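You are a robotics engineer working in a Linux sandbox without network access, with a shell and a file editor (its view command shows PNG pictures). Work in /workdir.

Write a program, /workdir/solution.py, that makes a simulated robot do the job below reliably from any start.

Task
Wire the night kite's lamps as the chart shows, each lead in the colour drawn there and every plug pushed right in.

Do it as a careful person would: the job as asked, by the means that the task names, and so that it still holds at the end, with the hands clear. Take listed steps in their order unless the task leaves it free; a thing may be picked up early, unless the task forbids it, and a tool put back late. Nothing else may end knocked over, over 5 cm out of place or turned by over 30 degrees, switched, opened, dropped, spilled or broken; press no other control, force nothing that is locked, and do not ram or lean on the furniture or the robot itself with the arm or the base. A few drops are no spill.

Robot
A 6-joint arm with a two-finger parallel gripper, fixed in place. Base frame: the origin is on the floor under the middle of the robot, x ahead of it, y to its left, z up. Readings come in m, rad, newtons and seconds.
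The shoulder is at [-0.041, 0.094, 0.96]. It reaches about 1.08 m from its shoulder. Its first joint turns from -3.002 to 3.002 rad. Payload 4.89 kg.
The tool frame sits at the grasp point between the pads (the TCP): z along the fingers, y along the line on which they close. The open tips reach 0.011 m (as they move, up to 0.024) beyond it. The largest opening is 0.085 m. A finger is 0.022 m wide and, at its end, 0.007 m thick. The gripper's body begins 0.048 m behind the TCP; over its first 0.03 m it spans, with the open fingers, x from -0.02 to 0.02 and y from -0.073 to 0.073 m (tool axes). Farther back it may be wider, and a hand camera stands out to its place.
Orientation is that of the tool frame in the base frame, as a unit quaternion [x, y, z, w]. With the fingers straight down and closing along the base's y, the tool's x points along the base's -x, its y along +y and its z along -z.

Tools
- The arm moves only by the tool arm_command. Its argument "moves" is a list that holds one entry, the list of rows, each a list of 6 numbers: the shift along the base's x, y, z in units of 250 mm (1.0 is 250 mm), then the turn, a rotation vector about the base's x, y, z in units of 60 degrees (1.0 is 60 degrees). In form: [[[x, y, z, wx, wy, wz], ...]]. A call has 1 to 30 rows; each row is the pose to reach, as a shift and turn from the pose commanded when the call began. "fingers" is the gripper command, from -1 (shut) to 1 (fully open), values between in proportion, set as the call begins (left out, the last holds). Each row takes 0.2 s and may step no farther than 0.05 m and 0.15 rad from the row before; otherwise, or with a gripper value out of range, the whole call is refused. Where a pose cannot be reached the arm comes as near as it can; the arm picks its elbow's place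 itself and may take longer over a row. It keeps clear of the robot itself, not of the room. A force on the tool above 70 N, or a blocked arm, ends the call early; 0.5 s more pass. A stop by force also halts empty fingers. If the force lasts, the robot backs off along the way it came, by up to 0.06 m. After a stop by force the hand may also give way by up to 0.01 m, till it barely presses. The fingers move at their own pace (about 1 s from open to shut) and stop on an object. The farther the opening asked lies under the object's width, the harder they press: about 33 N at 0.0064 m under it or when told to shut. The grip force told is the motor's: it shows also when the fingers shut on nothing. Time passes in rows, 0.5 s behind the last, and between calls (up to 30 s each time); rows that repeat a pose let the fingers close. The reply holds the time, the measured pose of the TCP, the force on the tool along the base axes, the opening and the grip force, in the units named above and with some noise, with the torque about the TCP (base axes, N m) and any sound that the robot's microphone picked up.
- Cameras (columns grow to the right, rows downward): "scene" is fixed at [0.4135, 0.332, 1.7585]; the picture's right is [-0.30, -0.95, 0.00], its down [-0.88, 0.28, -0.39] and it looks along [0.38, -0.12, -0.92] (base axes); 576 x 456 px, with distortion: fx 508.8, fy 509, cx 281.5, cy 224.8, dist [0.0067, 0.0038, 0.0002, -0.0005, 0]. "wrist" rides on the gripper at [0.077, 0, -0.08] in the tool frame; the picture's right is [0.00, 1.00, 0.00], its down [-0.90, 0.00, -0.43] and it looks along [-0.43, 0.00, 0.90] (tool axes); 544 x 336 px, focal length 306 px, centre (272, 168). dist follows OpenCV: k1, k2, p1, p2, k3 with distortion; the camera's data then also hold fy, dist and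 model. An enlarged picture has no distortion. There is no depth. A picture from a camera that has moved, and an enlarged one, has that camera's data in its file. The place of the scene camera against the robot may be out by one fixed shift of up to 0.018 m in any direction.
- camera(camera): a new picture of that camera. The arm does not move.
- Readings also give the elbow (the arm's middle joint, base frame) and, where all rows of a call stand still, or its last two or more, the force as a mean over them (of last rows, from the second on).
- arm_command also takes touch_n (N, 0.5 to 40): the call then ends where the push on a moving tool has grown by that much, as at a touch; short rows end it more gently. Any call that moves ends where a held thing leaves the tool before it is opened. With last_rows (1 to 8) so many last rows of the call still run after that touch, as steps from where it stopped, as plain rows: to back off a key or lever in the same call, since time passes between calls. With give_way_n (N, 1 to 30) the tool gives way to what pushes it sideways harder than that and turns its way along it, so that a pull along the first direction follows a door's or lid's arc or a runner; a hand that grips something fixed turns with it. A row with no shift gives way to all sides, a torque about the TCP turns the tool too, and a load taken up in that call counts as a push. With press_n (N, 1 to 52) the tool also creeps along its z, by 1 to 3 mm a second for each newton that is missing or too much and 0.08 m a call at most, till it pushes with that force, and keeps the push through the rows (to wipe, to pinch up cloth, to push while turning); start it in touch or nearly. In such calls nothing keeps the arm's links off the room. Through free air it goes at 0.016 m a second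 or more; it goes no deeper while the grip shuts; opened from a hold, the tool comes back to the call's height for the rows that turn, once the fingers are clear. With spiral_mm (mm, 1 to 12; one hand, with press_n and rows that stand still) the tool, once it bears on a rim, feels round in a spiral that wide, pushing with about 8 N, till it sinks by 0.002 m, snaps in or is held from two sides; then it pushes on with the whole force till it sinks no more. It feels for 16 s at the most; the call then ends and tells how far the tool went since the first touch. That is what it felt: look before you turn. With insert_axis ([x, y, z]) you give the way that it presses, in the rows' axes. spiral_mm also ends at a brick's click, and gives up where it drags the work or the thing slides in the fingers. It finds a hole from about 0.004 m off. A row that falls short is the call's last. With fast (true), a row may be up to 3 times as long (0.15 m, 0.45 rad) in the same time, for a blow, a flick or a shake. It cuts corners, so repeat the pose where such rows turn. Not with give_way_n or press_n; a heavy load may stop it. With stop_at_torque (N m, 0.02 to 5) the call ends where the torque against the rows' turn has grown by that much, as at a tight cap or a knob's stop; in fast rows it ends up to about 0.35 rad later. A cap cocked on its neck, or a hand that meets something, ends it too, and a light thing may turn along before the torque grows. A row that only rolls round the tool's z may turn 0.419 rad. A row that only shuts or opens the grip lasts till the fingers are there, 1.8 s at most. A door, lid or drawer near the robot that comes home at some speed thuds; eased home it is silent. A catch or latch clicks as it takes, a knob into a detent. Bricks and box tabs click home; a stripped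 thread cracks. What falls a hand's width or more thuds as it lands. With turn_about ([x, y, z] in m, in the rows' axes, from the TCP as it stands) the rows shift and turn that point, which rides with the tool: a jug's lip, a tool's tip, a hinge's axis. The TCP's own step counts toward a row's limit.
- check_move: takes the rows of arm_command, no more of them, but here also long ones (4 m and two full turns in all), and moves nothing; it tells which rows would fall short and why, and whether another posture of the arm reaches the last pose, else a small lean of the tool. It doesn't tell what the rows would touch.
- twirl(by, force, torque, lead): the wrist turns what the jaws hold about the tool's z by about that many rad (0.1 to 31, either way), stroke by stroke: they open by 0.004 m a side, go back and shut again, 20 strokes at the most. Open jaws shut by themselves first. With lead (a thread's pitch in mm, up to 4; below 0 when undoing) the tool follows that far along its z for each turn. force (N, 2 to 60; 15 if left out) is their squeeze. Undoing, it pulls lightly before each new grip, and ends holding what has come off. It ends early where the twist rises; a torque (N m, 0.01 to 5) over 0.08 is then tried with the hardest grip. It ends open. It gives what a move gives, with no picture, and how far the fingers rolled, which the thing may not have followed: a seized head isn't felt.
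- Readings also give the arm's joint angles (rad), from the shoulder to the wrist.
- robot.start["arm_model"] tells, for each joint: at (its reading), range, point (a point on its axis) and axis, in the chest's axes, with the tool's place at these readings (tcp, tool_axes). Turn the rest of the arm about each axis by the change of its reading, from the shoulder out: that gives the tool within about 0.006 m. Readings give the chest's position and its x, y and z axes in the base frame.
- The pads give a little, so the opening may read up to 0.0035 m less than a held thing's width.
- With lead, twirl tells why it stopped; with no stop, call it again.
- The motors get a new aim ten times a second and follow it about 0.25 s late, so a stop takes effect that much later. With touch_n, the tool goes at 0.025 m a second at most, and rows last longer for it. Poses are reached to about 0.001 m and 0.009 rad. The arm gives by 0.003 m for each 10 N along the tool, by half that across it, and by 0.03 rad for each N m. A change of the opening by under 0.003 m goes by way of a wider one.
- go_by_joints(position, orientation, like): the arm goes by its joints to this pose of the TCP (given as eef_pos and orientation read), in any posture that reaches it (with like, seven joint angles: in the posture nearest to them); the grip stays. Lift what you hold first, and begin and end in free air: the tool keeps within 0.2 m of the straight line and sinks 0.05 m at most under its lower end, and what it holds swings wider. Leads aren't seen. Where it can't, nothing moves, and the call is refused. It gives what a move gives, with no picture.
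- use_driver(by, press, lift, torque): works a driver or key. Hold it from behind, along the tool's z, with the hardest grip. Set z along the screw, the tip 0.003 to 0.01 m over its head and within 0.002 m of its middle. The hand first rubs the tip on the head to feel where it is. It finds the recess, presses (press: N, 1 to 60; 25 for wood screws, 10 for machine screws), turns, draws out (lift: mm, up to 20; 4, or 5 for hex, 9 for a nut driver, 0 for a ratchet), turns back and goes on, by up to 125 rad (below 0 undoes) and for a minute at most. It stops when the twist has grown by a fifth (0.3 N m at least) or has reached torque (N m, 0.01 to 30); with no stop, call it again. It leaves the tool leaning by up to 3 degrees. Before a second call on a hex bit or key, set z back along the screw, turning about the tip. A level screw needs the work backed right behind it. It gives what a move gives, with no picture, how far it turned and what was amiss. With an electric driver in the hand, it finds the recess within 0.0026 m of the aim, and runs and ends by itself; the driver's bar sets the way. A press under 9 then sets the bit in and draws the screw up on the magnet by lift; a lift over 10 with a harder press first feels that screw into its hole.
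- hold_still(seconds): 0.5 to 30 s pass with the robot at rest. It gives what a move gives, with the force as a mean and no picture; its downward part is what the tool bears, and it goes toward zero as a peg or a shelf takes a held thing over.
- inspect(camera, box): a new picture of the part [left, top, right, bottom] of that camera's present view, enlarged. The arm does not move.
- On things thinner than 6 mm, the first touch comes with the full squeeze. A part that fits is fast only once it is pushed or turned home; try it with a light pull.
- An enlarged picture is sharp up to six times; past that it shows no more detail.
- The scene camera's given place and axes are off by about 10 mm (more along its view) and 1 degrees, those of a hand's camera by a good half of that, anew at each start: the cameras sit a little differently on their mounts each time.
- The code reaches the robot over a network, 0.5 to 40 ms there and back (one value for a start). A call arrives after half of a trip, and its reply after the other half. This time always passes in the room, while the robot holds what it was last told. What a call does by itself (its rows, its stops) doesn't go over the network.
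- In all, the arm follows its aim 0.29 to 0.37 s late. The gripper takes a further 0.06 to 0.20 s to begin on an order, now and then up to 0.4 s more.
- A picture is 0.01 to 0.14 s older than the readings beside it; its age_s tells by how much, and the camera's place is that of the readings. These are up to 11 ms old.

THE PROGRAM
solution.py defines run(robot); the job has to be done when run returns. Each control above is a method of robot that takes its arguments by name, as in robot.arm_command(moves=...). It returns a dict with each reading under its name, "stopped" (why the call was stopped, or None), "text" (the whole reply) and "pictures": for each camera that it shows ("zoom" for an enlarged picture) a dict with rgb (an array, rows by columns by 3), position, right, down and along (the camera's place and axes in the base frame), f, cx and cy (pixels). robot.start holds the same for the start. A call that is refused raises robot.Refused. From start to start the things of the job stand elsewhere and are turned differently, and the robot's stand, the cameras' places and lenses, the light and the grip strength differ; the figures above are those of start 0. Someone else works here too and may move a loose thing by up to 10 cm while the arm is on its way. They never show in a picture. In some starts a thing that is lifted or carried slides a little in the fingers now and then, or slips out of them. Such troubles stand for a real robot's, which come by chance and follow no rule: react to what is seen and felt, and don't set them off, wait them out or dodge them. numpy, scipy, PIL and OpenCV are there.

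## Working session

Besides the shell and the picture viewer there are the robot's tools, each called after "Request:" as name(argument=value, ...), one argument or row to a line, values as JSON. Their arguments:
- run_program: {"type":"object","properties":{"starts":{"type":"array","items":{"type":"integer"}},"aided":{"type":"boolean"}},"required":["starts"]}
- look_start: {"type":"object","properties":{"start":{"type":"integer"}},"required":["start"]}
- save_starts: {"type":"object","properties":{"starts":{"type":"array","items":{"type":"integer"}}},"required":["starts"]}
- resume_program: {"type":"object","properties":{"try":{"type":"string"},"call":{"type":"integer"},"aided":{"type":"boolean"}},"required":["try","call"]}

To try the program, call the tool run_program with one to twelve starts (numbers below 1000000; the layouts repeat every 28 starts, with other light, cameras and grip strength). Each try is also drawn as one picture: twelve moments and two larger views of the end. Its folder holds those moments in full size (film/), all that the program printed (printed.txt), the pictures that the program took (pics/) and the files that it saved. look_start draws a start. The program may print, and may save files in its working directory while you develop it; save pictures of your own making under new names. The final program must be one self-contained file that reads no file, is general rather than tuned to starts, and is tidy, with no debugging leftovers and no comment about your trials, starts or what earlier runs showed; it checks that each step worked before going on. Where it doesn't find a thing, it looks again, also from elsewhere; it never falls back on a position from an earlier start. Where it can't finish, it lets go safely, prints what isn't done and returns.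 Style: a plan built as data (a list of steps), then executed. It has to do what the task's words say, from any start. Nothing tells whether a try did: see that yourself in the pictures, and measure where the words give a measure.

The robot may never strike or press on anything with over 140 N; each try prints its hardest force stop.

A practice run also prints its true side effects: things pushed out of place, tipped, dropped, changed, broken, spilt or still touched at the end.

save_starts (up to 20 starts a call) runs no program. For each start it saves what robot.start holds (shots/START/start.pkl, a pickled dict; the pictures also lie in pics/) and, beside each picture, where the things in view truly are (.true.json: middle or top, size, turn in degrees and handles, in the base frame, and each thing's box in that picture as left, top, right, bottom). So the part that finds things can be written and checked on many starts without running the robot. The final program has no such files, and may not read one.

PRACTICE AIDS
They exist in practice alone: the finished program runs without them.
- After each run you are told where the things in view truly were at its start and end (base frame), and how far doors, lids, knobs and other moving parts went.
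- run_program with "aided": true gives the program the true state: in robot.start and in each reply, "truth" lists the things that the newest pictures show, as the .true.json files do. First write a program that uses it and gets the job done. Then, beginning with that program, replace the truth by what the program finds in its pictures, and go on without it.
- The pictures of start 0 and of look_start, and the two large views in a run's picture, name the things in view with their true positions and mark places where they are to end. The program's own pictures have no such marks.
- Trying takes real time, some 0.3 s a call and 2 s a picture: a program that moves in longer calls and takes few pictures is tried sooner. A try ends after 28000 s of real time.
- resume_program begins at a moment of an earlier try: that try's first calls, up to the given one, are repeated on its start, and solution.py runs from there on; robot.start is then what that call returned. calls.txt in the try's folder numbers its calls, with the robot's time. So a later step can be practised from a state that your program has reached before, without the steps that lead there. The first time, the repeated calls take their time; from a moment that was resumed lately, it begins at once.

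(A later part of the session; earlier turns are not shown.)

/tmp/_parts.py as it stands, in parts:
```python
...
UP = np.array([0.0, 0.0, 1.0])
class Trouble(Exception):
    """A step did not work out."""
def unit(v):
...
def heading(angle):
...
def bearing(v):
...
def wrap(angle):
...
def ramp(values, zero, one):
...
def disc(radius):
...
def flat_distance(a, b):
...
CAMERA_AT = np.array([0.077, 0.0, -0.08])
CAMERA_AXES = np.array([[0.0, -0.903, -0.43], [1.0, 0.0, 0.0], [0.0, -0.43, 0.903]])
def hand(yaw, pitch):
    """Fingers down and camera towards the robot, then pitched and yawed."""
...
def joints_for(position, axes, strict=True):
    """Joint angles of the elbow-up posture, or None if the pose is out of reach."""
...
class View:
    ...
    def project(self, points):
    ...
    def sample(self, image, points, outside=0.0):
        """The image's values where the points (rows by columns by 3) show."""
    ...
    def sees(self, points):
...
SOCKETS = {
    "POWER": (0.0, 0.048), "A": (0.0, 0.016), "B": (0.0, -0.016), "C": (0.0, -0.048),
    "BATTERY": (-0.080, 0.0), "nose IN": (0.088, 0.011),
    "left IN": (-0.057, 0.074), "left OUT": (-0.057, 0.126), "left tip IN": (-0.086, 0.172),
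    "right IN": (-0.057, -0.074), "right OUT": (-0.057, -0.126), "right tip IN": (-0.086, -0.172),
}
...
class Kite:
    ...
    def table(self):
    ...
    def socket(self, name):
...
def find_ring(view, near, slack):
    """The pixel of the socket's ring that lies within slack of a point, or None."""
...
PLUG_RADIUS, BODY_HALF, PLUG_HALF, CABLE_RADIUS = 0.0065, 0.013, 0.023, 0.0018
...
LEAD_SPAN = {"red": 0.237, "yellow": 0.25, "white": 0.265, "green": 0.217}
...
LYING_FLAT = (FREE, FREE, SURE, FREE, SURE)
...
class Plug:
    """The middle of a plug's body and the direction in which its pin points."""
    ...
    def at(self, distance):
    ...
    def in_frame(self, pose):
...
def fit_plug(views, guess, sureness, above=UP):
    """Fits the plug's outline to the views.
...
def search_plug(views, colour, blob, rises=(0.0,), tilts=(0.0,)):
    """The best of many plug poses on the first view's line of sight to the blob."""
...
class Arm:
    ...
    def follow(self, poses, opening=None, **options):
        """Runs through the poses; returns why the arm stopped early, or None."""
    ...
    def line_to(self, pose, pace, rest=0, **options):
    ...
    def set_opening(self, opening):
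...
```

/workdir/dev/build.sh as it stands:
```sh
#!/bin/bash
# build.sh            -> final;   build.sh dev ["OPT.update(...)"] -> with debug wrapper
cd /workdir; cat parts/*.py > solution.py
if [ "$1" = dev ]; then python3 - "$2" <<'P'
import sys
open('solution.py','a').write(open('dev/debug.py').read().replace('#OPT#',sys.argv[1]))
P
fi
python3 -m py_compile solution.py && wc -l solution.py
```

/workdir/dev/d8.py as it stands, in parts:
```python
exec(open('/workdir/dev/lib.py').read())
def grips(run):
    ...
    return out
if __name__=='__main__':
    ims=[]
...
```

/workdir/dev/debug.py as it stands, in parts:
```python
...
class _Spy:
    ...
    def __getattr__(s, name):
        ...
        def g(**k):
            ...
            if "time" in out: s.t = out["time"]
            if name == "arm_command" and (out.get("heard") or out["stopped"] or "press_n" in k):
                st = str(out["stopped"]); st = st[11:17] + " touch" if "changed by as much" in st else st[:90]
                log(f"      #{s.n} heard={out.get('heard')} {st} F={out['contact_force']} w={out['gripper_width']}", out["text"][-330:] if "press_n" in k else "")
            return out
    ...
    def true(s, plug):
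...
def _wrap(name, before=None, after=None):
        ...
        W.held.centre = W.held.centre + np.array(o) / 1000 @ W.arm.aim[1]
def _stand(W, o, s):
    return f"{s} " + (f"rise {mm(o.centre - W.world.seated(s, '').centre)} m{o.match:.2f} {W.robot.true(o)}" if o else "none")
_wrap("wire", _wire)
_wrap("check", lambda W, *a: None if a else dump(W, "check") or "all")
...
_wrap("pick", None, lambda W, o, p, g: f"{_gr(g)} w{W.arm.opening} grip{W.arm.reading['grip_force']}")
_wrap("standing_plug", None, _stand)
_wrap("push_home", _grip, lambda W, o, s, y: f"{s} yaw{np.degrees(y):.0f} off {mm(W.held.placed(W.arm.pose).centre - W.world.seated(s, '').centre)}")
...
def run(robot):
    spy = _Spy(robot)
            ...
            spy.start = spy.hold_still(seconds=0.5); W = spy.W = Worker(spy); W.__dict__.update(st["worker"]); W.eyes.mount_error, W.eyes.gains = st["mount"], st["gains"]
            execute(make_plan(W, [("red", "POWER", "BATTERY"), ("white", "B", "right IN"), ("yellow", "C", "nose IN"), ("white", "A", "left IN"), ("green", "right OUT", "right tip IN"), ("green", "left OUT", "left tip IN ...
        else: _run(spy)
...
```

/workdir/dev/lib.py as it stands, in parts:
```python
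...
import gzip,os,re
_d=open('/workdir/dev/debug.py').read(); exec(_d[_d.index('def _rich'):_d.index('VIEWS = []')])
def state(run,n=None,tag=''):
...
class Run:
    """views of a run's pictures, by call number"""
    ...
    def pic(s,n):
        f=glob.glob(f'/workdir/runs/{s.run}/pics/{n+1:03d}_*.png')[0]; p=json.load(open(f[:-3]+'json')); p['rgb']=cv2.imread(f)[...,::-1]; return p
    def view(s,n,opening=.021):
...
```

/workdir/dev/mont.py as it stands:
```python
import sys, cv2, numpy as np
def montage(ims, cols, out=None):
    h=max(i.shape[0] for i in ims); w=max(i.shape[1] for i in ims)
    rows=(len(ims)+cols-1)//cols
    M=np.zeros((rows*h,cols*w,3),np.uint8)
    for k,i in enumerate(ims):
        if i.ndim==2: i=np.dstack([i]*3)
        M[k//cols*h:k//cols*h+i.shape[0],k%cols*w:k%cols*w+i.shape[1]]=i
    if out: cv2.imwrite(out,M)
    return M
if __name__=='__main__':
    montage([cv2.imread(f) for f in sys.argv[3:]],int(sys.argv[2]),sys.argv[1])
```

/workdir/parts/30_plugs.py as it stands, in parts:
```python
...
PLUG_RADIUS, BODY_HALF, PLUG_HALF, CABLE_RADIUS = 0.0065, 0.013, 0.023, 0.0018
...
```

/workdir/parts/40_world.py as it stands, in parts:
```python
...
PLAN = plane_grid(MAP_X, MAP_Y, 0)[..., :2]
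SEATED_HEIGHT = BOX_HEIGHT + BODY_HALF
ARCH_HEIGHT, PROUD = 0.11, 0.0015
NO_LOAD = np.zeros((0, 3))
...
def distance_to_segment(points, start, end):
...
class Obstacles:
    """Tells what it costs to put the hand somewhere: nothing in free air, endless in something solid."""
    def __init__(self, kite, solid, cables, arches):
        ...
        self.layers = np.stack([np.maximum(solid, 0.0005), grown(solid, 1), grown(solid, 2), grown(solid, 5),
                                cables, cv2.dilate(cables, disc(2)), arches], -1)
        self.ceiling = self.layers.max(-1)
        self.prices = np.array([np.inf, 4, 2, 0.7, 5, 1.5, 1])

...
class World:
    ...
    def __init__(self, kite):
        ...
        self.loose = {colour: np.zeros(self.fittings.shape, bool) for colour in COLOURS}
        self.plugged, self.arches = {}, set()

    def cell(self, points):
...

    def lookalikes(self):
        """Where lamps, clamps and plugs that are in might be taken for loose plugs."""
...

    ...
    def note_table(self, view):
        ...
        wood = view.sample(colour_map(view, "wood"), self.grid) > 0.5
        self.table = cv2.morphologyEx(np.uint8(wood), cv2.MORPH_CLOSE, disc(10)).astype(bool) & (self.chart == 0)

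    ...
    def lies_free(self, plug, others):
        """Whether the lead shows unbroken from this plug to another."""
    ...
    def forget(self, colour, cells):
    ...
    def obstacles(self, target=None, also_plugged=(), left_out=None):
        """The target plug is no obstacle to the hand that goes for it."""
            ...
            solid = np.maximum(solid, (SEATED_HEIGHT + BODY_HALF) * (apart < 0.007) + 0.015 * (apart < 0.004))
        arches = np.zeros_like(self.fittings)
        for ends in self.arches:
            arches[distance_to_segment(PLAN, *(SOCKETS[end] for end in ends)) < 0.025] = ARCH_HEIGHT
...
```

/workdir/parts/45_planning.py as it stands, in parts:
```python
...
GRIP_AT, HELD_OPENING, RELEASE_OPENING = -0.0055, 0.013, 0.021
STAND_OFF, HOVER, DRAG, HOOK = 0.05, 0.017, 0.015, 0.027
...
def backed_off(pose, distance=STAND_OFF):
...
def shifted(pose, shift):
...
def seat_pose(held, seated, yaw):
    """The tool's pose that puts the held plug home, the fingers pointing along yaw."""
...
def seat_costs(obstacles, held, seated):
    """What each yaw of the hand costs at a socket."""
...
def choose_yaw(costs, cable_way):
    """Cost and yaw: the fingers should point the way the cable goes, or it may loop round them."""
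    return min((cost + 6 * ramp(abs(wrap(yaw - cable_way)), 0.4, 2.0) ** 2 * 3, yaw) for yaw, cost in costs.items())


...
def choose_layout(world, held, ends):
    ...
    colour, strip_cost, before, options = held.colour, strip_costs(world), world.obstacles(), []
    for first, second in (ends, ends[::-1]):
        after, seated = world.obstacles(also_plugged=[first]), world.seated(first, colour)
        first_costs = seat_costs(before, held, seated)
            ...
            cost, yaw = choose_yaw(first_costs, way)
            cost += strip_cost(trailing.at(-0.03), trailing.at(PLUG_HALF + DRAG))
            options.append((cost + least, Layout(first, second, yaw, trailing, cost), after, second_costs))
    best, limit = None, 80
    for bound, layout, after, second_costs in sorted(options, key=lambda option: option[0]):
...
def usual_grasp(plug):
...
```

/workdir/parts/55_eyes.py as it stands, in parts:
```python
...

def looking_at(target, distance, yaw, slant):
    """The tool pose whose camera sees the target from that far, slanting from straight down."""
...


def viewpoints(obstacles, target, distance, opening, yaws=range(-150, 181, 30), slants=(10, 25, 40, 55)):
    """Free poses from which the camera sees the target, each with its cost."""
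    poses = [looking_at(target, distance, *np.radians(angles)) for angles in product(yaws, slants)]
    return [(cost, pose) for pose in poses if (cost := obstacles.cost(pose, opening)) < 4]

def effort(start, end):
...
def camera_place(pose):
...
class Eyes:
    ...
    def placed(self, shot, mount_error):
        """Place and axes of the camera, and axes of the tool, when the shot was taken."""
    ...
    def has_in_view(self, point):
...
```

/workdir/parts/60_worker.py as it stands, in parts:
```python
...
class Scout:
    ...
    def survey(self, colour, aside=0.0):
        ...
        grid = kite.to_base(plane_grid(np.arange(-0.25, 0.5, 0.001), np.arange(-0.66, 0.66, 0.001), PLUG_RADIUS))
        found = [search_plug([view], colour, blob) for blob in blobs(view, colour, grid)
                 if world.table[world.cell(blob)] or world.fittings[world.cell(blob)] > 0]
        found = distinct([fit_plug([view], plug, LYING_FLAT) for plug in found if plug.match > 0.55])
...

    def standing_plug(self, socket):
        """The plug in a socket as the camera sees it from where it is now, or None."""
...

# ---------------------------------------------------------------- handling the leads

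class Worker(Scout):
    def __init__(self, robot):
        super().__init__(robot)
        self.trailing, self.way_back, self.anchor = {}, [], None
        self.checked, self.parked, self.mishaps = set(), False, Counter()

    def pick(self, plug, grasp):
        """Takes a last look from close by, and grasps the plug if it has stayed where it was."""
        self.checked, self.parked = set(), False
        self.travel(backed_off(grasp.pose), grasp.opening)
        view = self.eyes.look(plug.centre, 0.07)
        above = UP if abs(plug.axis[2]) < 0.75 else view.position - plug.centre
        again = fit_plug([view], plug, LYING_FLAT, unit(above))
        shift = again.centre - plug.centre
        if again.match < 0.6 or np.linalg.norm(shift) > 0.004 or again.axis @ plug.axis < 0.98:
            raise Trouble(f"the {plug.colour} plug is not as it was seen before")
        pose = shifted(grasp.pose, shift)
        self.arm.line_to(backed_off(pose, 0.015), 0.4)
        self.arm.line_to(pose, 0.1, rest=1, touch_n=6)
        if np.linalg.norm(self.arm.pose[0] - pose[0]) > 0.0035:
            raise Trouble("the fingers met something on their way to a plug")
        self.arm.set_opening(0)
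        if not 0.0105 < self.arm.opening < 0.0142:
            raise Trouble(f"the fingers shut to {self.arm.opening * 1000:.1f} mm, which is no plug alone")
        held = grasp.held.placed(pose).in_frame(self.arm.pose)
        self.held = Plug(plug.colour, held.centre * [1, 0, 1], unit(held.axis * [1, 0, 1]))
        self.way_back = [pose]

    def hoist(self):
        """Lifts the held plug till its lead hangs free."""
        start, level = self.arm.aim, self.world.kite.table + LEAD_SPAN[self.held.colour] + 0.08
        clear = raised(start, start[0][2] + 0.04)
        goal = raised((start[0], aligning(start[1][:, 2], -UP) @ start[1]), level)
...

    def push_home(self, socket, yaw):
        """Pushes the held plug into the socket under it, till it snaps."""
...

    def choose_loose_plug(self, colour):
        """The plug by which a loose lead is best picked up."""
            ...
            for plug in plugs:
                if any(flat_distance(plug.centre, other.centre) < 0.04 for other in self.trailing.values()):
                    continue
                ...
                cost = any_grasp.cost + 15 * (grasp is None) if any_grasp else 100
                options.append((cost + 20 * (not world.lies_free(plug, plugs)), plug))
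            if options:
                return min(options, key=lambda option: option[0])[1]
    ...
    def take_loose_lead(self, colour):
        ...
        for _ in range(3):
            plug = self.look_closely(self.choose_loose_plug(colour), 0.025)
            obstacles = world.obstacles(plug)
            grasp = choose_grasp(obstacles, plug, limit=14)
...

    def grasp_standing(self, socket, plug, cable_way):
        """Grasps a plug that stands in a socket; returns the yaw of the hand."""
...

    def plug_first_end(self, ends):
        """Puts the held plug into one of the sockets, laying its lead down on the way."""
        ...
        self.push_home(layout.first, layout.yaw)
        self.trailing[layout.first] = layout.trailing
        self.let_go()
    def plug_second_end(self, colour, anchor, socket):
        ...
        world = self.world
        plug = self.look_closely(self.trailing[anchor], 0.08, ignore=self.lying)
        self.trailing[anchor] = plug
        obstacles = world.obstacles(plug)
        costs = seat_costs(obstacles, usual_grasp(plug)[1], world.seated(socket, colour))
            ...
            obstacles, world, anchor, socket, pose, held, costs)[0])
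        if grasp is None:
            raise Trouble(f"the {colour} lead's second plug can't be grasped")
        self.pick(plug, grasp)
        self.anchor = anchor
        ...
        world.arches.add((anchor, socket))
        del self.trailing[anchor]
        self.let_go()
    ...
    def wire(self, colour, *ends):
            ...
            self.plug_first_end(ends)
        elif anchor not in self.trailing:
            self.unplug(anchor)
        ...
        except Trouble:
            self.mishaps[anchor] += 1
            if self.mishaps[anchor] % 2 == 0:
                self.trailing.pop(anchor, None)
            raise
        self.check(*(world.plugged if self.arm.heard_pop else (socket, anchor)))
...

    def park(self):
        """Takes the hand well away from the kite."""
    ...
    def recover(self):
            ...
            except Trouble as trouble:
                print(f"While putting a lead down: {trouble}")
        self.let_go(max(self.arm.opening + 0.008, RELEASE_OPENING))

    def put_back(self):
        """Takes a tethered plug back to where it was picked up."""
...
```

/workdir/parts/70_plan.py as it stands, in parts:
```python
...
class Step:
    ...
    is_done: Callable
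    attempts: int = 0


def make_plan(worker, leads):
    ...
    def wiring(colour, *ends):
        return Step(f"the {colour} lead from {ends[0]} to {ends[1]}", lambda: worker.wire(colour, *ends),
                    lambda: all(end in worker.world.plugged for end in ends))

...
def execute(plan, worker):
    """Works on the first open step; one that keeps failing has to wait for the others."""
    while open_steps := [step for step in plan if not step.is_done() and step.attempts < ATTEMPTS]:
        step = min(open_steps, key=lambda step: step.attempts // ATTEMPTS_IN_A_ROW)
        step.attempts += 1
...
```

```bash
cd /workdir && python3 - <<'E'
s=open('/workdir/dev/lib.py').read()
s=s.replace("""f=glob.glob(f'/workdir/runs/{s.run}/pics/{n+1:03d}_*.png')[0]; p""","""ns=[int(l.split()[0]) for l in open(f'/workdir/runs/{s.run}/calls.txt') if l.split()[-1] in('inspect','camera')]
        fs=sorted(glob.glob(f'/workdir/runs/{s.run}/pics/*.png'),key=lambda f:int(os.path.basename(f).split('_')[0]))[2:]; assert len(fs)==len(ns),(len(fs),len(ns))
        f=fs[ns.index(n)]; p""")
open('/workdir/dev/lib.py','w').write(s)
E
cat > dev/d10.py <<'E'
exec(open('/workdir/dev/lib.py').read())
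COL={'B':'white','A':'white','right IN':'white','left IN':'white','C':'yellow','nose IN':'yellow','POWER':'red','BATTERY':'red'}
def stands(run):
    R=Run(run); calls={int(l.split()[0]):l.split()[-1] for l in open(f'/workdir/runs/{run}/calls.txt') if l[0].isdigit()}; seen=set(); out=[]
    for n,so,rest in re.findall(r'#(\d+) standing_plug -> (.*?) (none|rise.*)',R.log):
        n=int(n)
        if calls[n]=='inspect' and n not in seen:
            v=R.view(n)
            c=R.kite.socket(so)+BODY_HALF*UP
            if np.abs(v.project(c)-v.size/2).max()<100: out.append((n,so,v,Plug(COL.get(so,'green'),c,-UP),rest)); seen.add(n)
    return out
if __name__=='__main__':
    ims=[]
    for run in sys.argv[1:]:
        for n,so,v,p,rest in stands(run):
            im=v.rgb[...,::-1].copy(); 
            for s in(-.013,.013): cv2.circle(im,tuple(np.int32(v.project(p.at(s)))),3,(255,0,255),-1)
            x,y=np.int32(v.project(p.centre)); im=np.pad(im,((150,150),(150,150),(0,0)))[y+30:y+250,x+90:x+210].copy()
            cv2.putText(im,f'{n} '+(rest.split()[3][:-1] if rest!='none' else 'none'),(2,12),0,.45,(0,255,255),1); ims.append(im)
    print(len(ims)); montage(ims[:52],13,'v/a.png')
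E
python3 dev/d10.py 017_start11
```

```text
72
```

View /workdir/v/a.png

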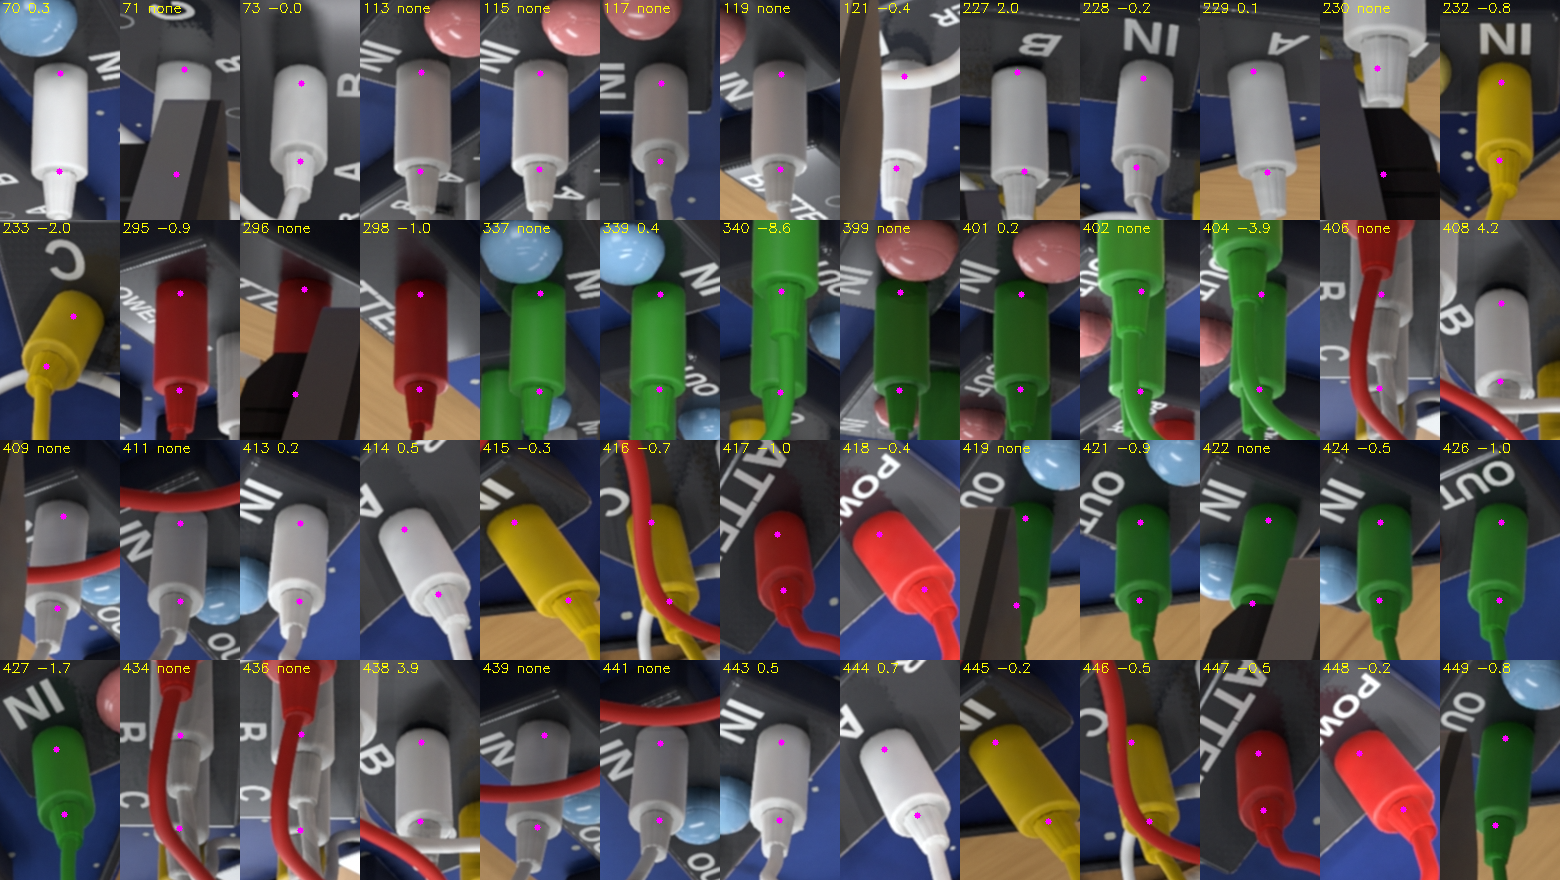

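```bash
cd /workdir && cut -c1-330 runs/017_start13/log.txt | sed -n '41,200p' | grep -v "touch F\|standing_plug.*err\|survey\|push_home ->" | cut -c1-260 | head -70; python3 - <<'E'
exec(open('/workdir/dev/lib.py').read())
R=Run('017_start13'); st=state('017_start11',45,'trouble')
fs=sorted(glob.glob('runs/017_start13/snap*'))[-1:]
ims=[cv2.imread(f) for f in fs]+[R.view(465).rgb[...,::-1].copy()]+[v.rgb[...,::-1].copy() for v in st['extra']['views'][-2:]]
montage([cv2.resize(i,(544,380)) for i in ims],2,'v/a.png')
E
```

```text
   #141 look_closely -> yellow [29.6 234.8 6.5] az-99 el0 m0.90 err [0.1 -0.4 0.2] moved along [0.9] aside [-0.6] daz-1
   #147 pick -> phi-90 yaw-99 open25 cost0.9 w0.0128 grip37.0
#147 t345 r357 put_aside 
   #163 look_closely -> yellow [61.8 -417.3 6.5] az-152 el-0 m0.80 err [0.9 0.4 -1.7] moved along [-1.9] aside [-0.3] daz6
   #168 pick -> phi40 yaw28 open25 cost0.0 w0.0129 grip37.4
   layout nose IN yaw-80 way-68 cost5.4
   #173 in hand err [0.3 -1.6 -1.1]
   #181 look_closely -> yellow [163.7 -155.6 11.0] az-40 el-25 m0.88 err [0.4 -0.1 -1.2] moved along [-5.1] aside [5.8] daz27
   #186 pick -> phi40 yaw140 open25 cost4.3 w0.013 grip37.0
   #189 in hand err [0.7 0.1 -1.2]
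   #195 standing_plug -> nose IN none
#197 t464 r468 wire ('red', 'POWER', 'BATTERY')
   #206 look_closely -> red [80.4 -194.8 6.5] az83 el0 m0.93 err [-0.1 -0.2 0.2] moved along [2.0] aside [-0.3] daz0
   #212 pick -> phi40 yaw-97 open25 cost0.7 w0.013 grip36.6
   layout POWER yaw90 way82 cost8.6
   #218 in hand err [0.4 0.5 -0.8]
      #220 heard=snap stopped in row 3: it sank and bears again, or is held from two sides; the commanded pose i F=[-0.6, 0.8, 0.2] w=0.013  the tool's z of: [4.363, -1.571]
the tool went since the first touch: [-0.0004, 0.0021, -0.0048]
chest position: [0.0, -0.0001, 0.96]
chest axes: [[1.0, 0.0, -0.0001], [0.0, 1.0, 0.0], [0.0001, 0.0, 1.0]]
heard: snap
stopped in row 3: it sank and bears again, or is held from two sides; the commanded pose is now the measured one
   #227 look_closely -> red [16.1 220.3 6.5] az96 el0 m0.90 err [0.6 0.1 -0.8] moved along [-2.0] aside [6.2] daz13
   #232 pick -> phi45 yaw-84 open25 cost3.3 w0.0129 grip36.9
   #235 in hand err [0.5 0.3 -0.8]
   #241 standing_plug -> POWER none
   #243 standing_plug -> POWER none
#245 t584 r583 wire ('green', 'right OUT', 'right tip IN')
   #254 look_closely -> green [15.7 -310.3 6.5] az98 el0 m0.91 err [-0.0 -0.5 -0.8] moved along [2.4] aside [-0.4] daz0
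   #259 pick -> phi40 yaw-82 open25 cost0.7 w0.0128 grip36.8
   layout right OUT yaw20 way-23 cost6.8
   #264 in hand err [-0.3 0.2 -0.6]
   #272 look_closely -> green [72.8 -189.4 11.1] az-52 el-26 m0.91 err [0.4 -0.7 -1.1] moved along [-10.8] aside [-9.2] daz-30
   #278 pick -> phi40 yaw128 open25 cost5.0 w0.0127 grip36.7
   #281 in hand err [-0.2 0.6 -1.3]
   #286 standing_plug -> right tip IN none
#289 t680 r667 wire ('green', 'left OUT', 'left tip IN')
   #298 look_closely -> green [-62.9 292.5 6.5] az-71 el0 m0.93 err ? moved along [0.7] aside [-0.2] daz-0
   #303 pick -> phi40 yaw139 open37 cost3.8 w0.0132 grip36.8
   layout left tip IN yaw20 way7 cost6.7
   #308 in hand err ?
      #310 heard=snap stopped in row 3: it sank and bears again, or is held from two sides; the commanded pose i F=[0.2, 1.4, 1.4] w=0.013 ut the tool's z of: [2.618, -3.316]
the tool went since the first touch: [-0.0005, -0.0003, -0.0095]
chest position: [-0.0001, -0.0001, 0.96]
chest axes: [[1.0, 0.0, 0.0], [0.0, 1.0, 0.0], [0.0, 0.0, 1.0]]
heard: snap
stopped in row 3: it sank and bears again, or is held from two sides; the commanded pose is now the measured one
   #317 look_closely -> green [64.6 181.6 7.8] az-16 el-7 m0.91 err ? moved along [-4.5] aside [-10.5] daz-23
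   #323 pick -> phi40 yaw164 open25 cost7.8 w0.0128 grip36.3
   #326 in hand err ?
   #331 standing_plug -> left OUT none
   #334 standing_plug -> left tip IN none
#336 t786 r763 check all
   #336 standing_plug -> B none
   #338 standing_plug -> B none
   #340 standing_plug -> B none
   #342 standing_plug -> B none
   #344 standing_plug -> right IN none
   #346 standing_plug -> right IN none
   #348 standing_plug -> right IN none
   #351 standing_plug -> A none
   #353 standing_plug -> A none
   #355 standing_plug -> A none
   #357 standing_plug -> A none
   #359 standing_plug -> left IN none
   #361 standing_plug -> left IN none
   #363 standing_plug -> left IN none
   #366 standing_plug -> nose IN none
   #368 standing_plug -> C none
   #372 standing_plug -> right OUT none
```

View /workdir/v/a.png

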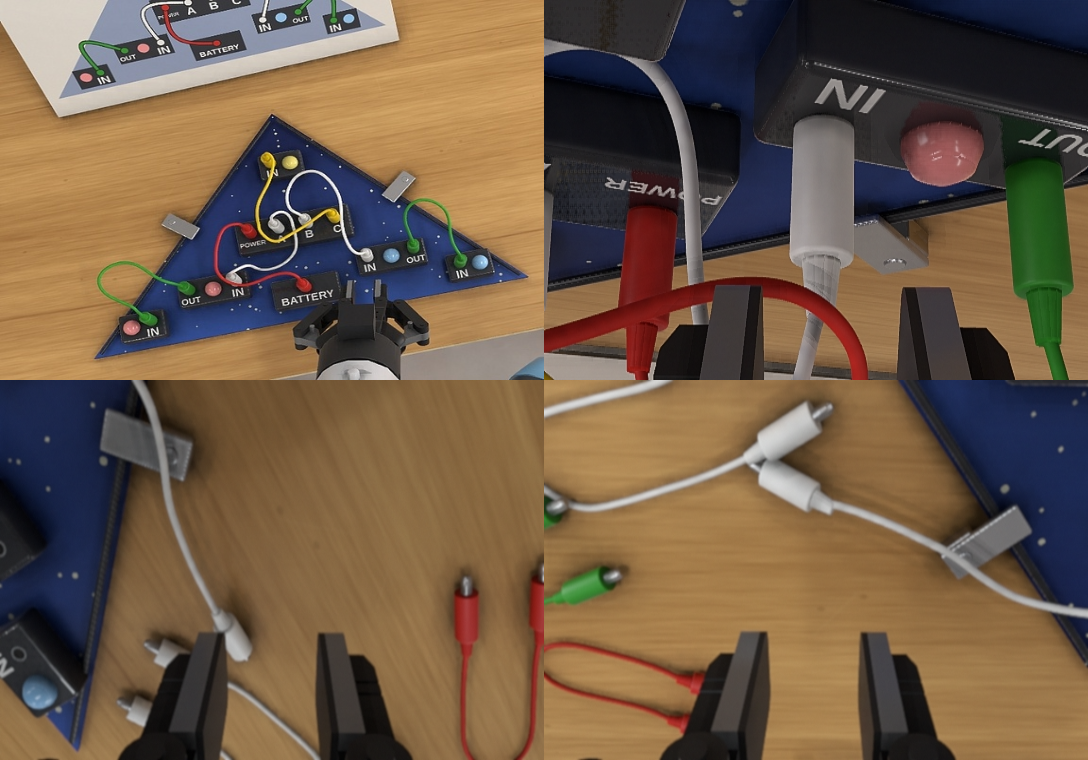

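```bash
cd /workdir && cat >> parts/30_plugs.py <<'E'


def foot_height(view, socket):
    """How far over the socket the lower edge of a plug's body shows, and how clearly."""
    step = 0.0002
    rises, sides = np.arange(-0.004, 0.016, step), bearing(view.position - socket) + np.linspace(-0.9, 0.9, 19)
    points = socket + rises[:, None, None] * UP + PLUG_RADIUS * np.array([heading(side) for side in sides])
    if not view.sees(points).all():
        return 0.0, 0.0
    light = np.log(view.sample(view.rgb.astype(np.float32), points).max(2) + 12)
    edge = np.quantile(ndimage.gaussian_filter1d(light, 1.5, axis=0, order=1), 0.3, axis=1) * 5
    best = edge.argmax()
    return rises[best], edge[best] - np.abs(edge[best + 8:best + 30]).max(initial=0)
E
cat > dev/d11.py <<'E'
__name__='x'
exec(open('/workdir/dev/d10.py').read())
for run in sys.argv[1:]:
    out={}
    for n,so,v,p,rest in stands(run):
        S=p.at(BODY_HALF); h,c=foot_height(v,S); ring=find_ring(v,S,.001) is not None
        el=np.degrees(np.arcsin(unit(v.position-S)[2]))
        out.setdefault(so,[]).append(f"{n}:{h*1000:.1f}/{c:.2f}{'R' if ring else ''}")
    for so in out: print(so,*out[so])
E
python3 dev/d11.py 017_start11 017_start13
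```

```text
right IN 70:0.8/0.71 228:-0.2/0.47 409:0.0/0.53 411:-2.8/-0.32 413:0.0/0.51 439:0.0/0.00 441:-3.2/-0.35 443:0.2/0.46 467:0.0/0.00 469:-3.2/-0.28 471:-0.2/0.48
B 71:0.0/0.00 73:0.0/0.63 227:1.6/1.32 406:4.4/-0.28 408:1.4/0.90 434:2.4/-0.27 436:-3.8/-0.10 438:1.4/0.76 462:2.2/-0.27 464:-3.6/-0.08 466:1.4/0.91
left IN 113:0.0/0.43 115:-0.2/0.52 117:-0.6/0.50 119:0.0/0.43
A 121:0.0/0.00 229:0.2/0.60 414:0.6/0.55 444:0.8/0.49 472:0.4/0.49
nose IN 230:0.0/0.00 232:-0.2/0.33 415:0.4/0.58 445:0.6/0.55 473:0.2/0.54
C 233:-1.6/0.20 416:0.6/0.01 446:6.2/0.00 474:-0.2/0.00
POWER 295:-0.4/0.33 418:0.4/0.36 448:0.6/0.38 476:0.2/0.37
BATTERY 296:0.0/0.00 298:-0.2/0.32 417:0.6/0.20 447:0.6/0.14 475:0.0/0.15
right tip IN 337:3.6/0.03 339:0.2/0.29 422:0.0/0.00 424:0.4/0.15 450:0.0/0.00 452:0.8/0.17 478:0.0/0.00 480:0.4/0.16
right OUT 340:1.2/0.08 419:0.0/0.00 421:0.4/0.21 449:0.0/0.00 477:0.0/0.00
left tip IN 399:3.2/0.01 401:0.0/0.30 427:-0.6/0.34 455:-0.4/0.32 483:-0.6/0.37
left OUT 402:-2.8/-0.28 404:4.2/-0.02 426:-0.2/0.38 454:0.0/0.40 482:-0.2/0.37
right IN 57:-0.4/0.77 344:-0.4/0.44 346:-0.6/0.66 348:-0.6/0.90 350:0.0/0.69 463:-0.6/0.81
B 58:0.0/0.00 60:-0.4/1.10 338:-0.6/0.99 340:6.8/-0.15 342:-0.4/0.94 460:-2.0/-0.09 462:-0.4/0.90
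left IN 125:-0.2/0.66 127:-0.2/0.75 359:0.0/0.00 361:-0.8/0.67 363:-0.6/1.10 365:0.0/0.93 443:-2.0/0.00 445:0.0/0.76
A 128:0.0/0.00 130:-0.4/0.75 132:-0.4/1.07 351:-0.2/0.70 353:-3.0/0.04 355:6.0/-0.07 357:-0.4/0.73
C 194:0.0/0.66 370:-0.4/0.87 448:0.4/0.52
nose IN 195:0.0/0.00 197:0.2/0.60 366:2.8/0.02 368:0.2/0.65 447:-0.4/0.59
BATTERY 240:0.0/0.55 372:-0.4/0.90 451:-0.4/0.61
POWER 241:0.0/0.00 243:0.2/0.38 245:0.2/0.54 371:0.0/0.74 450:0.2/0.77
right tip IN 286:3.8/0.06 288:0.2/0.12 375:-0.2/0.37 454:0.2/0.38
right OUT 289:-1.4/-0.21 374:-0.4/0.53 453:0.4/0.44
left OUT 331:-1.2/0.13 333:-0.4/0.67 378:-0.6/0.47 457:-0.4/0.49 459:-0.6/0.52
left tip IN 334:0.0/0.00 336:-1.0/0.96 377:-0.2/0.77 456:-0.2/0.74
```

```bash
cd /workdir && python3 - <<'E'
def sub(f,a,b):
    s=open(f).read(); assert a in s,(f,a); open(f,'w').write(s.replace(a,b,1))
def cut(f,a,b,new):
    s=open(f).read(); i=s.index(a); j=s.index(b,i) if b else len(s); open(f,'w').write(s[:i]+new+s[j:])
p='parts/45_planning.py'; w='parts/40_world.py'; k='parts/60_worker.py'; e='parts/55_eyes.py'
# world
sub(w,'ARCH_HEIGHT, PROUD = 0.11, 0.0015','ARCH_HEIGHT, HOOK_HEIGHT, PROUD = 0.11, 0.08, 0.001')
sub(w,'''cv2.dilate(cables, disc(2)), arches], -1)''','''cv2.dilate(cables, disc(2)), arches, cv2.blur(arches, (41, 41)) * 1.3], -1)''')
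sub(w,'[np.inf, 4, 2, 0.7, 5, 1.5, 1]','[np.inf, 4, 2, 0.7, 5, 1.5, 2, 0.7]')
sub(w,'self.plugged, self.arches = {}, set()','self.plugged, self.arches, self.trailing = {}, set(), {}')
cut(w,'        arches = np.zeros_like(self.fittings)\n',None,'''        return Obstacles(self.kite, np.float32(solid), np.float32(0.0045 * loose), self.cables_aloft())

    def cables_aloft(self):
        """About how high the cables of the plugs that are in may stand."""
        heights = np.zeros_like(self.fittings)
        for socket, plug in self.trailing.items():
            near = distance_to_segment(self.grid, self.kite.socket(socket), plug.centre) < 0.02
            heights[near] = HOOK_HEIGHT * ramp(flat_distance(self.grid[near], plug.centre), 0.06, 0.16)
        for ends in self.arches:
            heights[distance_to_segment(PLAN, *(SOCKETS[end] for end in ends)) < 0.025] = ARCH_HEIGHT
        return heights
''')
sub(w,'''np.uint8(wood), cv2.MORPH_CLOSE, disc(10)).astype(bool) & (self.chart == 0)''','''np.uint8(wood), cv2.MORPH_CLOSE, disc(10)).astype(bool) & (self.chart == 0)''')
# planning
sub(p,'cost + 6 * ramp(abs(wrap(yaw - cable_way)), 0.4, 2.0) ** 2 * 3','cost + 18 * ramp(abs(wrap(yaw - cable_way)), 0.6, 2.2) ** 2')
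sub(p,'''            cost += strip_cost(trailing.at(-0.03), trailing.at(PLUG_HALF + DRAG))
''','''            cost += strip_cost(trailing.at(-0.03), trailing.at(PLUG_HALF + DRAG))
            cost += 80 * aloft[world.cell(np.linspace(seated.centre + 0.03 * trailing.axis, spot, 20))].mean()
''')
sub(p,'''    for first, second in (ends, ends[::-1]):
''','''    aloft = cv2.blur(world.cables_aloft(), (21, 21))
    for first, second in (ends, ends[::-1]):
''')
# eyes
cut(e,'def looking_at','def viewpoints','''def looking_at(target, distance, yaw, slant, over_fingers=0.0):
    """The tool pose whose camera sees the target from that far, slanting from straight down.

    The target shows at an angle over the picture's middle, away from the fingers.
    """
    axes = hand(yaw, np.arcsin(0.43) - slant - over_fingers)
    sight = CAMERA_AXES @ [0, -np.sin(over_fingers), np.cos(over_fingers)]
    return target - axes @ (CAMERA_AT + distance * sight), axes


''')
sub(e,'looking_at(target, distance, *np.radians(angles)) for','looking_at(target, distance, *np.radians(angles), 0.15) for')
sub(e,'slants=(10, 25, 40, 55)','slants=(5, 20, 35, 50)')
# worker
cut(k,'    def standing_plug','# ---------------------------------------------------------------- handling','''    def seat_from_here(self, socket):
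        """How far the socket's plug stands proud: endless if the socket is empty, None if it can't be seen."""
        spot = self.world.kite.socket(socket)
        back = camera_place(self.arm.pose) - spot
        if np.linalg.norm(back) > 0.34 or unit(back)[2] > 0.8 or not self.eyes.has_in_view(spot):
            return None
        view = self.eyes.look(spot + 0.005 * UP, 0.07)
        rise, clearness = foot_height(view, spot)
        if clearness > 0.2 and rise > -0.0015:
            return rise
        return np.inf if find_ring(view, spot, 0.001) is not None else None

    def look_at_seat(self, socket):
        """The same from several sides, till one look finds the plug right in or two agree that it isn't."""
        rises, poses = [], None
        for _ in range(5):
            rise = self.seat_from_here(socket)
            rises += [] if rise is None else [rise]
            if len(rises) == 2 or (rises and rises[0] < 0.6 * PROUD):
                break
            if poses is None:
                poses = viewpoints(self.world.obstacles(), self.world.kite.socket(socket), 0.25, self.arm.opening,
                                   slants=(42, 55))
            here = camera_place(self.arm.aim)
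            poses = [(cost, pose) for cost, pose in poses if np.linalg.norm(camera_place(pose) - here) > 0.08]
            if not poses:
                break
            self.travel(min(poses, key=lambda option: option[0] + effort(self.arm.aim, option[1]))[1])
        if len(rises) == 2 and np.isinf(rises).sum() == 1:
            return min(rises)
        return np.mean(rises) if rises else None


''')
cut(k,'class Worker','    def hoist','''class Worker(Scout):
    def __init__(self, robot):
        super().__init__(robot)
        self.way_back, self.anchor, self.seat_yaws = [], None, {}
        self.checked, self.parked, self.mishaps, self.blanks = set(), False, Counter(), []

    def pick(self, plug, grasp):
        """Takes a last look from close by, and grasps the plug if it has stayed where it was."""
        self.travel(backed_off(grasp.pose), grasp.opening)
        view = self.eyes.look(plug.centre, 0.07)
        above = UP if abs(plug.axis[2]) < 0.75 else unit(view.position - plug.centre)
        again = fit_plug([view], plug, LYING_FLAT, above)
        shift = again.centre - plug.centre
        if again.match < 0.6 or np.linalg.norm(shift) > 0.004 or again.axis @ plug.axis < 0.98:
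            raise Trouble(f"the {plug.colour} plug is not as it was seen before")
        self.grasp(shifted(grasp.pose, shift), grasp.held)

    def grasp(self, pose, held):
        """Goes in from the stand-off and shuts the fingers on a plug."""
        self.checked, self.parked = set(), False
        self.arm.line_to(backed_off(pose, 0.015), 0.4)
        self.arm.line_to(pose, 0.1, rest=1, touch_n=6)
        if np.linalg.norm(self.arm.pose[0] - pose[0]) > 0.0035:
            raise Trouble("the fingers met something on their way to a plug")
        self.arm.set_opening(0)
        if not 0.0105 < self.arm.opening < 0.0142:
            raise Trouble(f"the fingers shut to {self.arm.opening * 1000:.1f} mm, which is no plug alone")
        held = held.placed(pose).in_frame(self.arm.pose)
        self.held = Plug(held.colour, held.centre * [1, 0, 1], unit(held.axis * [1, 0, 1]))
        self.way_back = [pose]

''')
cut(k,'    def push_home','    def choose_loose_plug','''    def push_down(self, socket, yaw):
        """Lowers the held plug along the socket's axis till it bears."""
        seated = self.world.seated(socket, self.held.colour)
        pose = seat_pose(self.held, seated, yaw)
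        over = self.held.placed(self.arm.aim).centre[2] - seated.centre[2]
        self.arm.follow([shifted(pose, rise * UP) for rise in np.arange(over - 0.002, -0.011, -0.002)], touch_n=14)

    def push_home(self, socket, yaw):
        """Pushes the held plug into the socket under it till it snaps, feeling round for the hole if need be."""
        self.push_down(socket, yaw)
        if "snap" not in self.arm.heard:
            self.arm.follow([self.arm.aim] * 3, press_n=18, spiral_mm=5, insert_axis=[0, 0, -1])
        if "snap" not in self.arm.heard:
            raise Trouble(f"the plug did not go into {socket}")
        self.world.plugged[socket], self.seat_yaws[socket] = self.held.colour, yaw

    def let_go(self, opening=RELEASE_OPENING):
        self.held, self.anchor = None, None
        self.arm.set_opening(opening)
        ways = (backed_off(self.arm.aim, distance) for distance in (0.1, 0.08, 0.06))
        clear = next((pose for pose in ways if joints_for(*pose) is not None), backed_off(self.arm.aim))
        self.arm.line_to(clear, 0.3, rest=1)

''')
sub(k,'self.trailing.values()','world.trailing.values()')
sub(k,'''                options.append((cost + 20 * (not world.lies_free(plug, plugs)), plug))
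''','''                cost += 60 * sum(flat_distance(plug.centre, spot) < 0.01 for spot in self.blanks)
                options.append((cost + 20 * (not world.lies_free(plug, plugs)), plug))
''')
sub(k,'''            plug = self.look_closely(self.choose_loose_plug(colour), 0.025)
''','''            rough = self.choose_loose_plug(colour)
            self.blanks.append(rough.centre)
            plug = self.look_closely(rough, 0.025)
''')
cut(k,'    def grasp_standing','    def plug_first_end','''    def grasp_standing(self, socket, rise=0.0):
        """Grasps a plug that stands in a socket, from the side it was put in from if that is still free."""
        plug = self.world.seated(socket, self.world.plugged[socket])
        plug.centre += rise * UP
        held = usual_grasp(Plug(plug.colour, np.zeros(3), heading(0)))[1]
        costs = seat_costs(self.world.obstacles(left_out=socket), held, plug)
        cost, yaw = choose_yaw({yaw: cost + 8 * self.mishaps[socket, yaw] for yaw, cost in costs.items()},
                               self.seat_yaws[socket])
        if np.isinf(cost):
            raise Trouble(f"the plug in {socket} can't be grasped")
        self.mishaps[socket, yaw] += 1
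        pose = seat_pose(held, plug, yaw)
        self.travel(backed_off(pose, 0.07), RELEASE_OPENING)
        self.grasp(pose, held)
        return yaw

    def unplug(self, socket):
        """Draws the only plug of a lead that is in out of its socket again, and keeps hold of it."""
        world = self.world
        self.grasp_standing(socket)
        del world.plugged[socket], world.trailing[socket], self.mishaps[socket]
        self.arm.line_to(shifted(self.arm.aim, HOVER * UP), 0.05)
        self.arm.heard_pop = False
        world.forget(self.held.colour, flat_distance(world.grid, self.arm.aim[0]) < LEAD_SPAN[self.held.colour])

''')
sub(k,'self.trailing[layout.first] = layout.trailing','self.world.trailing[layout.first] = layout.trailing')
sub(k,'''        plug = self.look_closely(self.trailing[anchor], 0.08, ignore=self.lying)
        self.trailing[anchor] = plug
''','''        self.mishaps[anchor] += 1
        plug = self.look_closely(world.trailing[anchor], 0.08 if self.mishaps[anchor] == 1 else 0.14, self.lying)
        world.trailing[anchor] = plug
''')
sub(k,'''        if grasp is None:
            raise Trouble(f"the {colour} lead's second''','''        if grasp is None:
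            self.mishaps[anchor] += 1
            raise Trouble(f"the {colour} lead's second''')
sub(k,'del self.trailing[anchor]','del world.trailing[anchor], self.mishaps[anchor]')
cut(k,'        elif anchor not in self.trailing:','    def park','''        elif self.mishaps[anchor] >= 3:
            self.unplug(anchor)
            self.plug_first_end(ends)
        anchor, socket = sorted(ends, key=lambda end: end not in world.plugged)
        self.plug_second_end(colour, anchor, socket)
        self.check(*(world.plugged if self.arm.heard_pop else [socket]))

    def check(self, *sockets):
        """Makes sure that the plugs are right in: pushes those that stand proud, and notes those that are gone."""
        self.arm.heard_pop = False
        for socket in sockets or [socket for socket in SOCKETS if socket in self.world.plugged]:
            rise = self.look_at_seat(socket)
            if rise == np.inf:
                self.world.note_pulled_out(socket)
            elif rise is not None and rise > PROUD and self.mishaps[socket, "pushed"] < 2:
                yaw = self.grasp_standing(socket, rise)
                self.push_down(socket, yaw)
                self.mishaps[socket, "pushed"] += 1
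                self.let_go()
            else:
                self.checked.add(socket)

''')
sub(k,'''                print(f"While putting a lead down: {trouble}")
''','''                print(f"While putting a lead down: {trouble}")
        elif self.anchor:
            self.world.trailing[self.anchor].centre[:2] = self.arm.aim[0][:2]
''')
sub(w,'    def lookalikes','''    def note_pulled_out(self, socket):
        """The socket is empty again; its plug should be somewhere near."""
        plug = Plug(self.plugged.pop(socket), self.kite.socket(socket), heading(0))
        self.trailing.pop(socket, None)
        for ends in [ends for ends in self.arches if socket in ends]:
            self.arches.remove(ends)
            self.trailing[ends[ends[0] == socket]] = plug

    def lookalikes''')
sub(k,'''                 if world.table[world.cell(blob)] or world.fittings[world.cell(blob)] > 0]''','''                 if ground[world.cell(blob)]]''')
sub(k,'''        found = [search_plug([view], colour, blob) for''','''        ground = cv2.erode(np.uint8(world.table | (cv2.dilate(world.fittings, disc(3)) > 0)), disc(3))
        found = [search_plug([view], colour, blob) for''')
f='parts/70_plan.py'
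sub(f,'''    attempts: int = 0
''','''    is_begun: Callable = lambda: False
    attempts: int = 0
''')
sub(f,'''lambda: all(end in worker.world.plugged for end in ends))''','''lambda: all(end in worker.world.plugged for end in ends),
                    lambda: any(end in worker.world.plugged for end in ends))''')
sub(f,'''    """Works on the first open step; one that keeps failing has to wait for the others."""''','''    """Finishes what is begun, else takes the first open step; one that keeps failing waits for the others."""''')
sub(f,'key=lambda step: step.attempts // ATTEMPTS_IN_A_ROW)','key=lambda step: (not step.is_begun(), step.attempts // ATTEMPTS_IN_A_ROW))')
d='dev/debug.py'
cut(d,'def _stand','_wrap("wire"','''def _stand(W, o, s):
    return None if o is None else f"{s} rise {o * 1000:.1f} {W.robot.true(W.world.seated(s, W.world.plugged[s]))}"
''')
sub(d,'_wrap("standing_plug", None, _stand)','_wrap("look_at_seat", None, lambda W, o, s: _stand(W, o, s) or s + " unseen")\n_wrap("grasp_standing", lambda W, *a: a)')
sub(d,'out["text"][-330:] if "press_n" in k else ""','out.get("the tool went since the first touch") if "press_n" in k else ""')
sub(d,'''            if name == "arm_command" and (out.get("heard") or out["stopped"] or "press_n" in k):''','''            if name == "arm_command" and (out.get("heard") or out["stopped"] or "press_n" in k) and not (out.get("heard") == "snap" and "changed by as much" in str(out["stopped"])):''')
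E
python3 - <<'E'
exec(open('/workdir/dev/lib.py').read())
for sl in (0,30):
    p=looking_at(np.array([.6,.2,.75]),.25,0,np.radians(sl),.15); c=camera_place(p); d=unit(np.array([.6,.2,.75])-c)
    print(np.degrees(np.arccos(-d[2])),d,d@p[1]@CAMERA_AXES)
E
```

```text
0.004215080665428329 [-0.0001  0.     -1.    ] [ 0.     -0.1495  0.9889]
29.995784919399227 [ 0.4999  0.     -0.8661] [ 0.     -0.1495  0.9889]
```

```bash
cd /workdir && dev/build.sh dev && cat > dev/rep.sh <<'E'
#!/bin/bash
# brief report: troubles, odd sounds, slips, landings
for d in /workdir/runs/$1_start*; do echo "== $(basename $d)"; python3 - $d <<'P'
import sys,re
L=open(sys.argv[1]+'/log.txt').read().splitlines(); land=[]; cur=''
for l in L:
    if ' wire (' in l: cur=l.split('wire ')[1].replace("'","")
    m=re.search(r'in hand err \[(.*)\]',l)
    if m and max(abs(float(x)) for x in m[1].split())>2.2: print(l[:100],cur)
    m=re.search(r'el(-?\d+) .*moved along \[(.*?)\] aside \[(.*?)\] daz(-?\d+)',l)
    if m and (abs(float(m[2]))>25 or abs(float(m[3]))>25 or abs(int(m[4]))>45): print(l[:150],cur)
    m=re.search(r'rise (\S+)',l)
    if l.startswith('!!'): print(l[:150],cur)
    elif 'heard=' in l and not re.search('heard=snap None',l) or 'unplug' in l or 'grasp_standing' in l or l.startswith('END') or 'unseen' in l or (m and abs(float(m[1]))>.9) or 'Error' in l or 'put_back' in l: print(l[:190])
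print('relocations',sum('put_aside' in l for l in L))
P
done
E
chmod +x dev/rep.sh
```

```text
1797 solution.py
```

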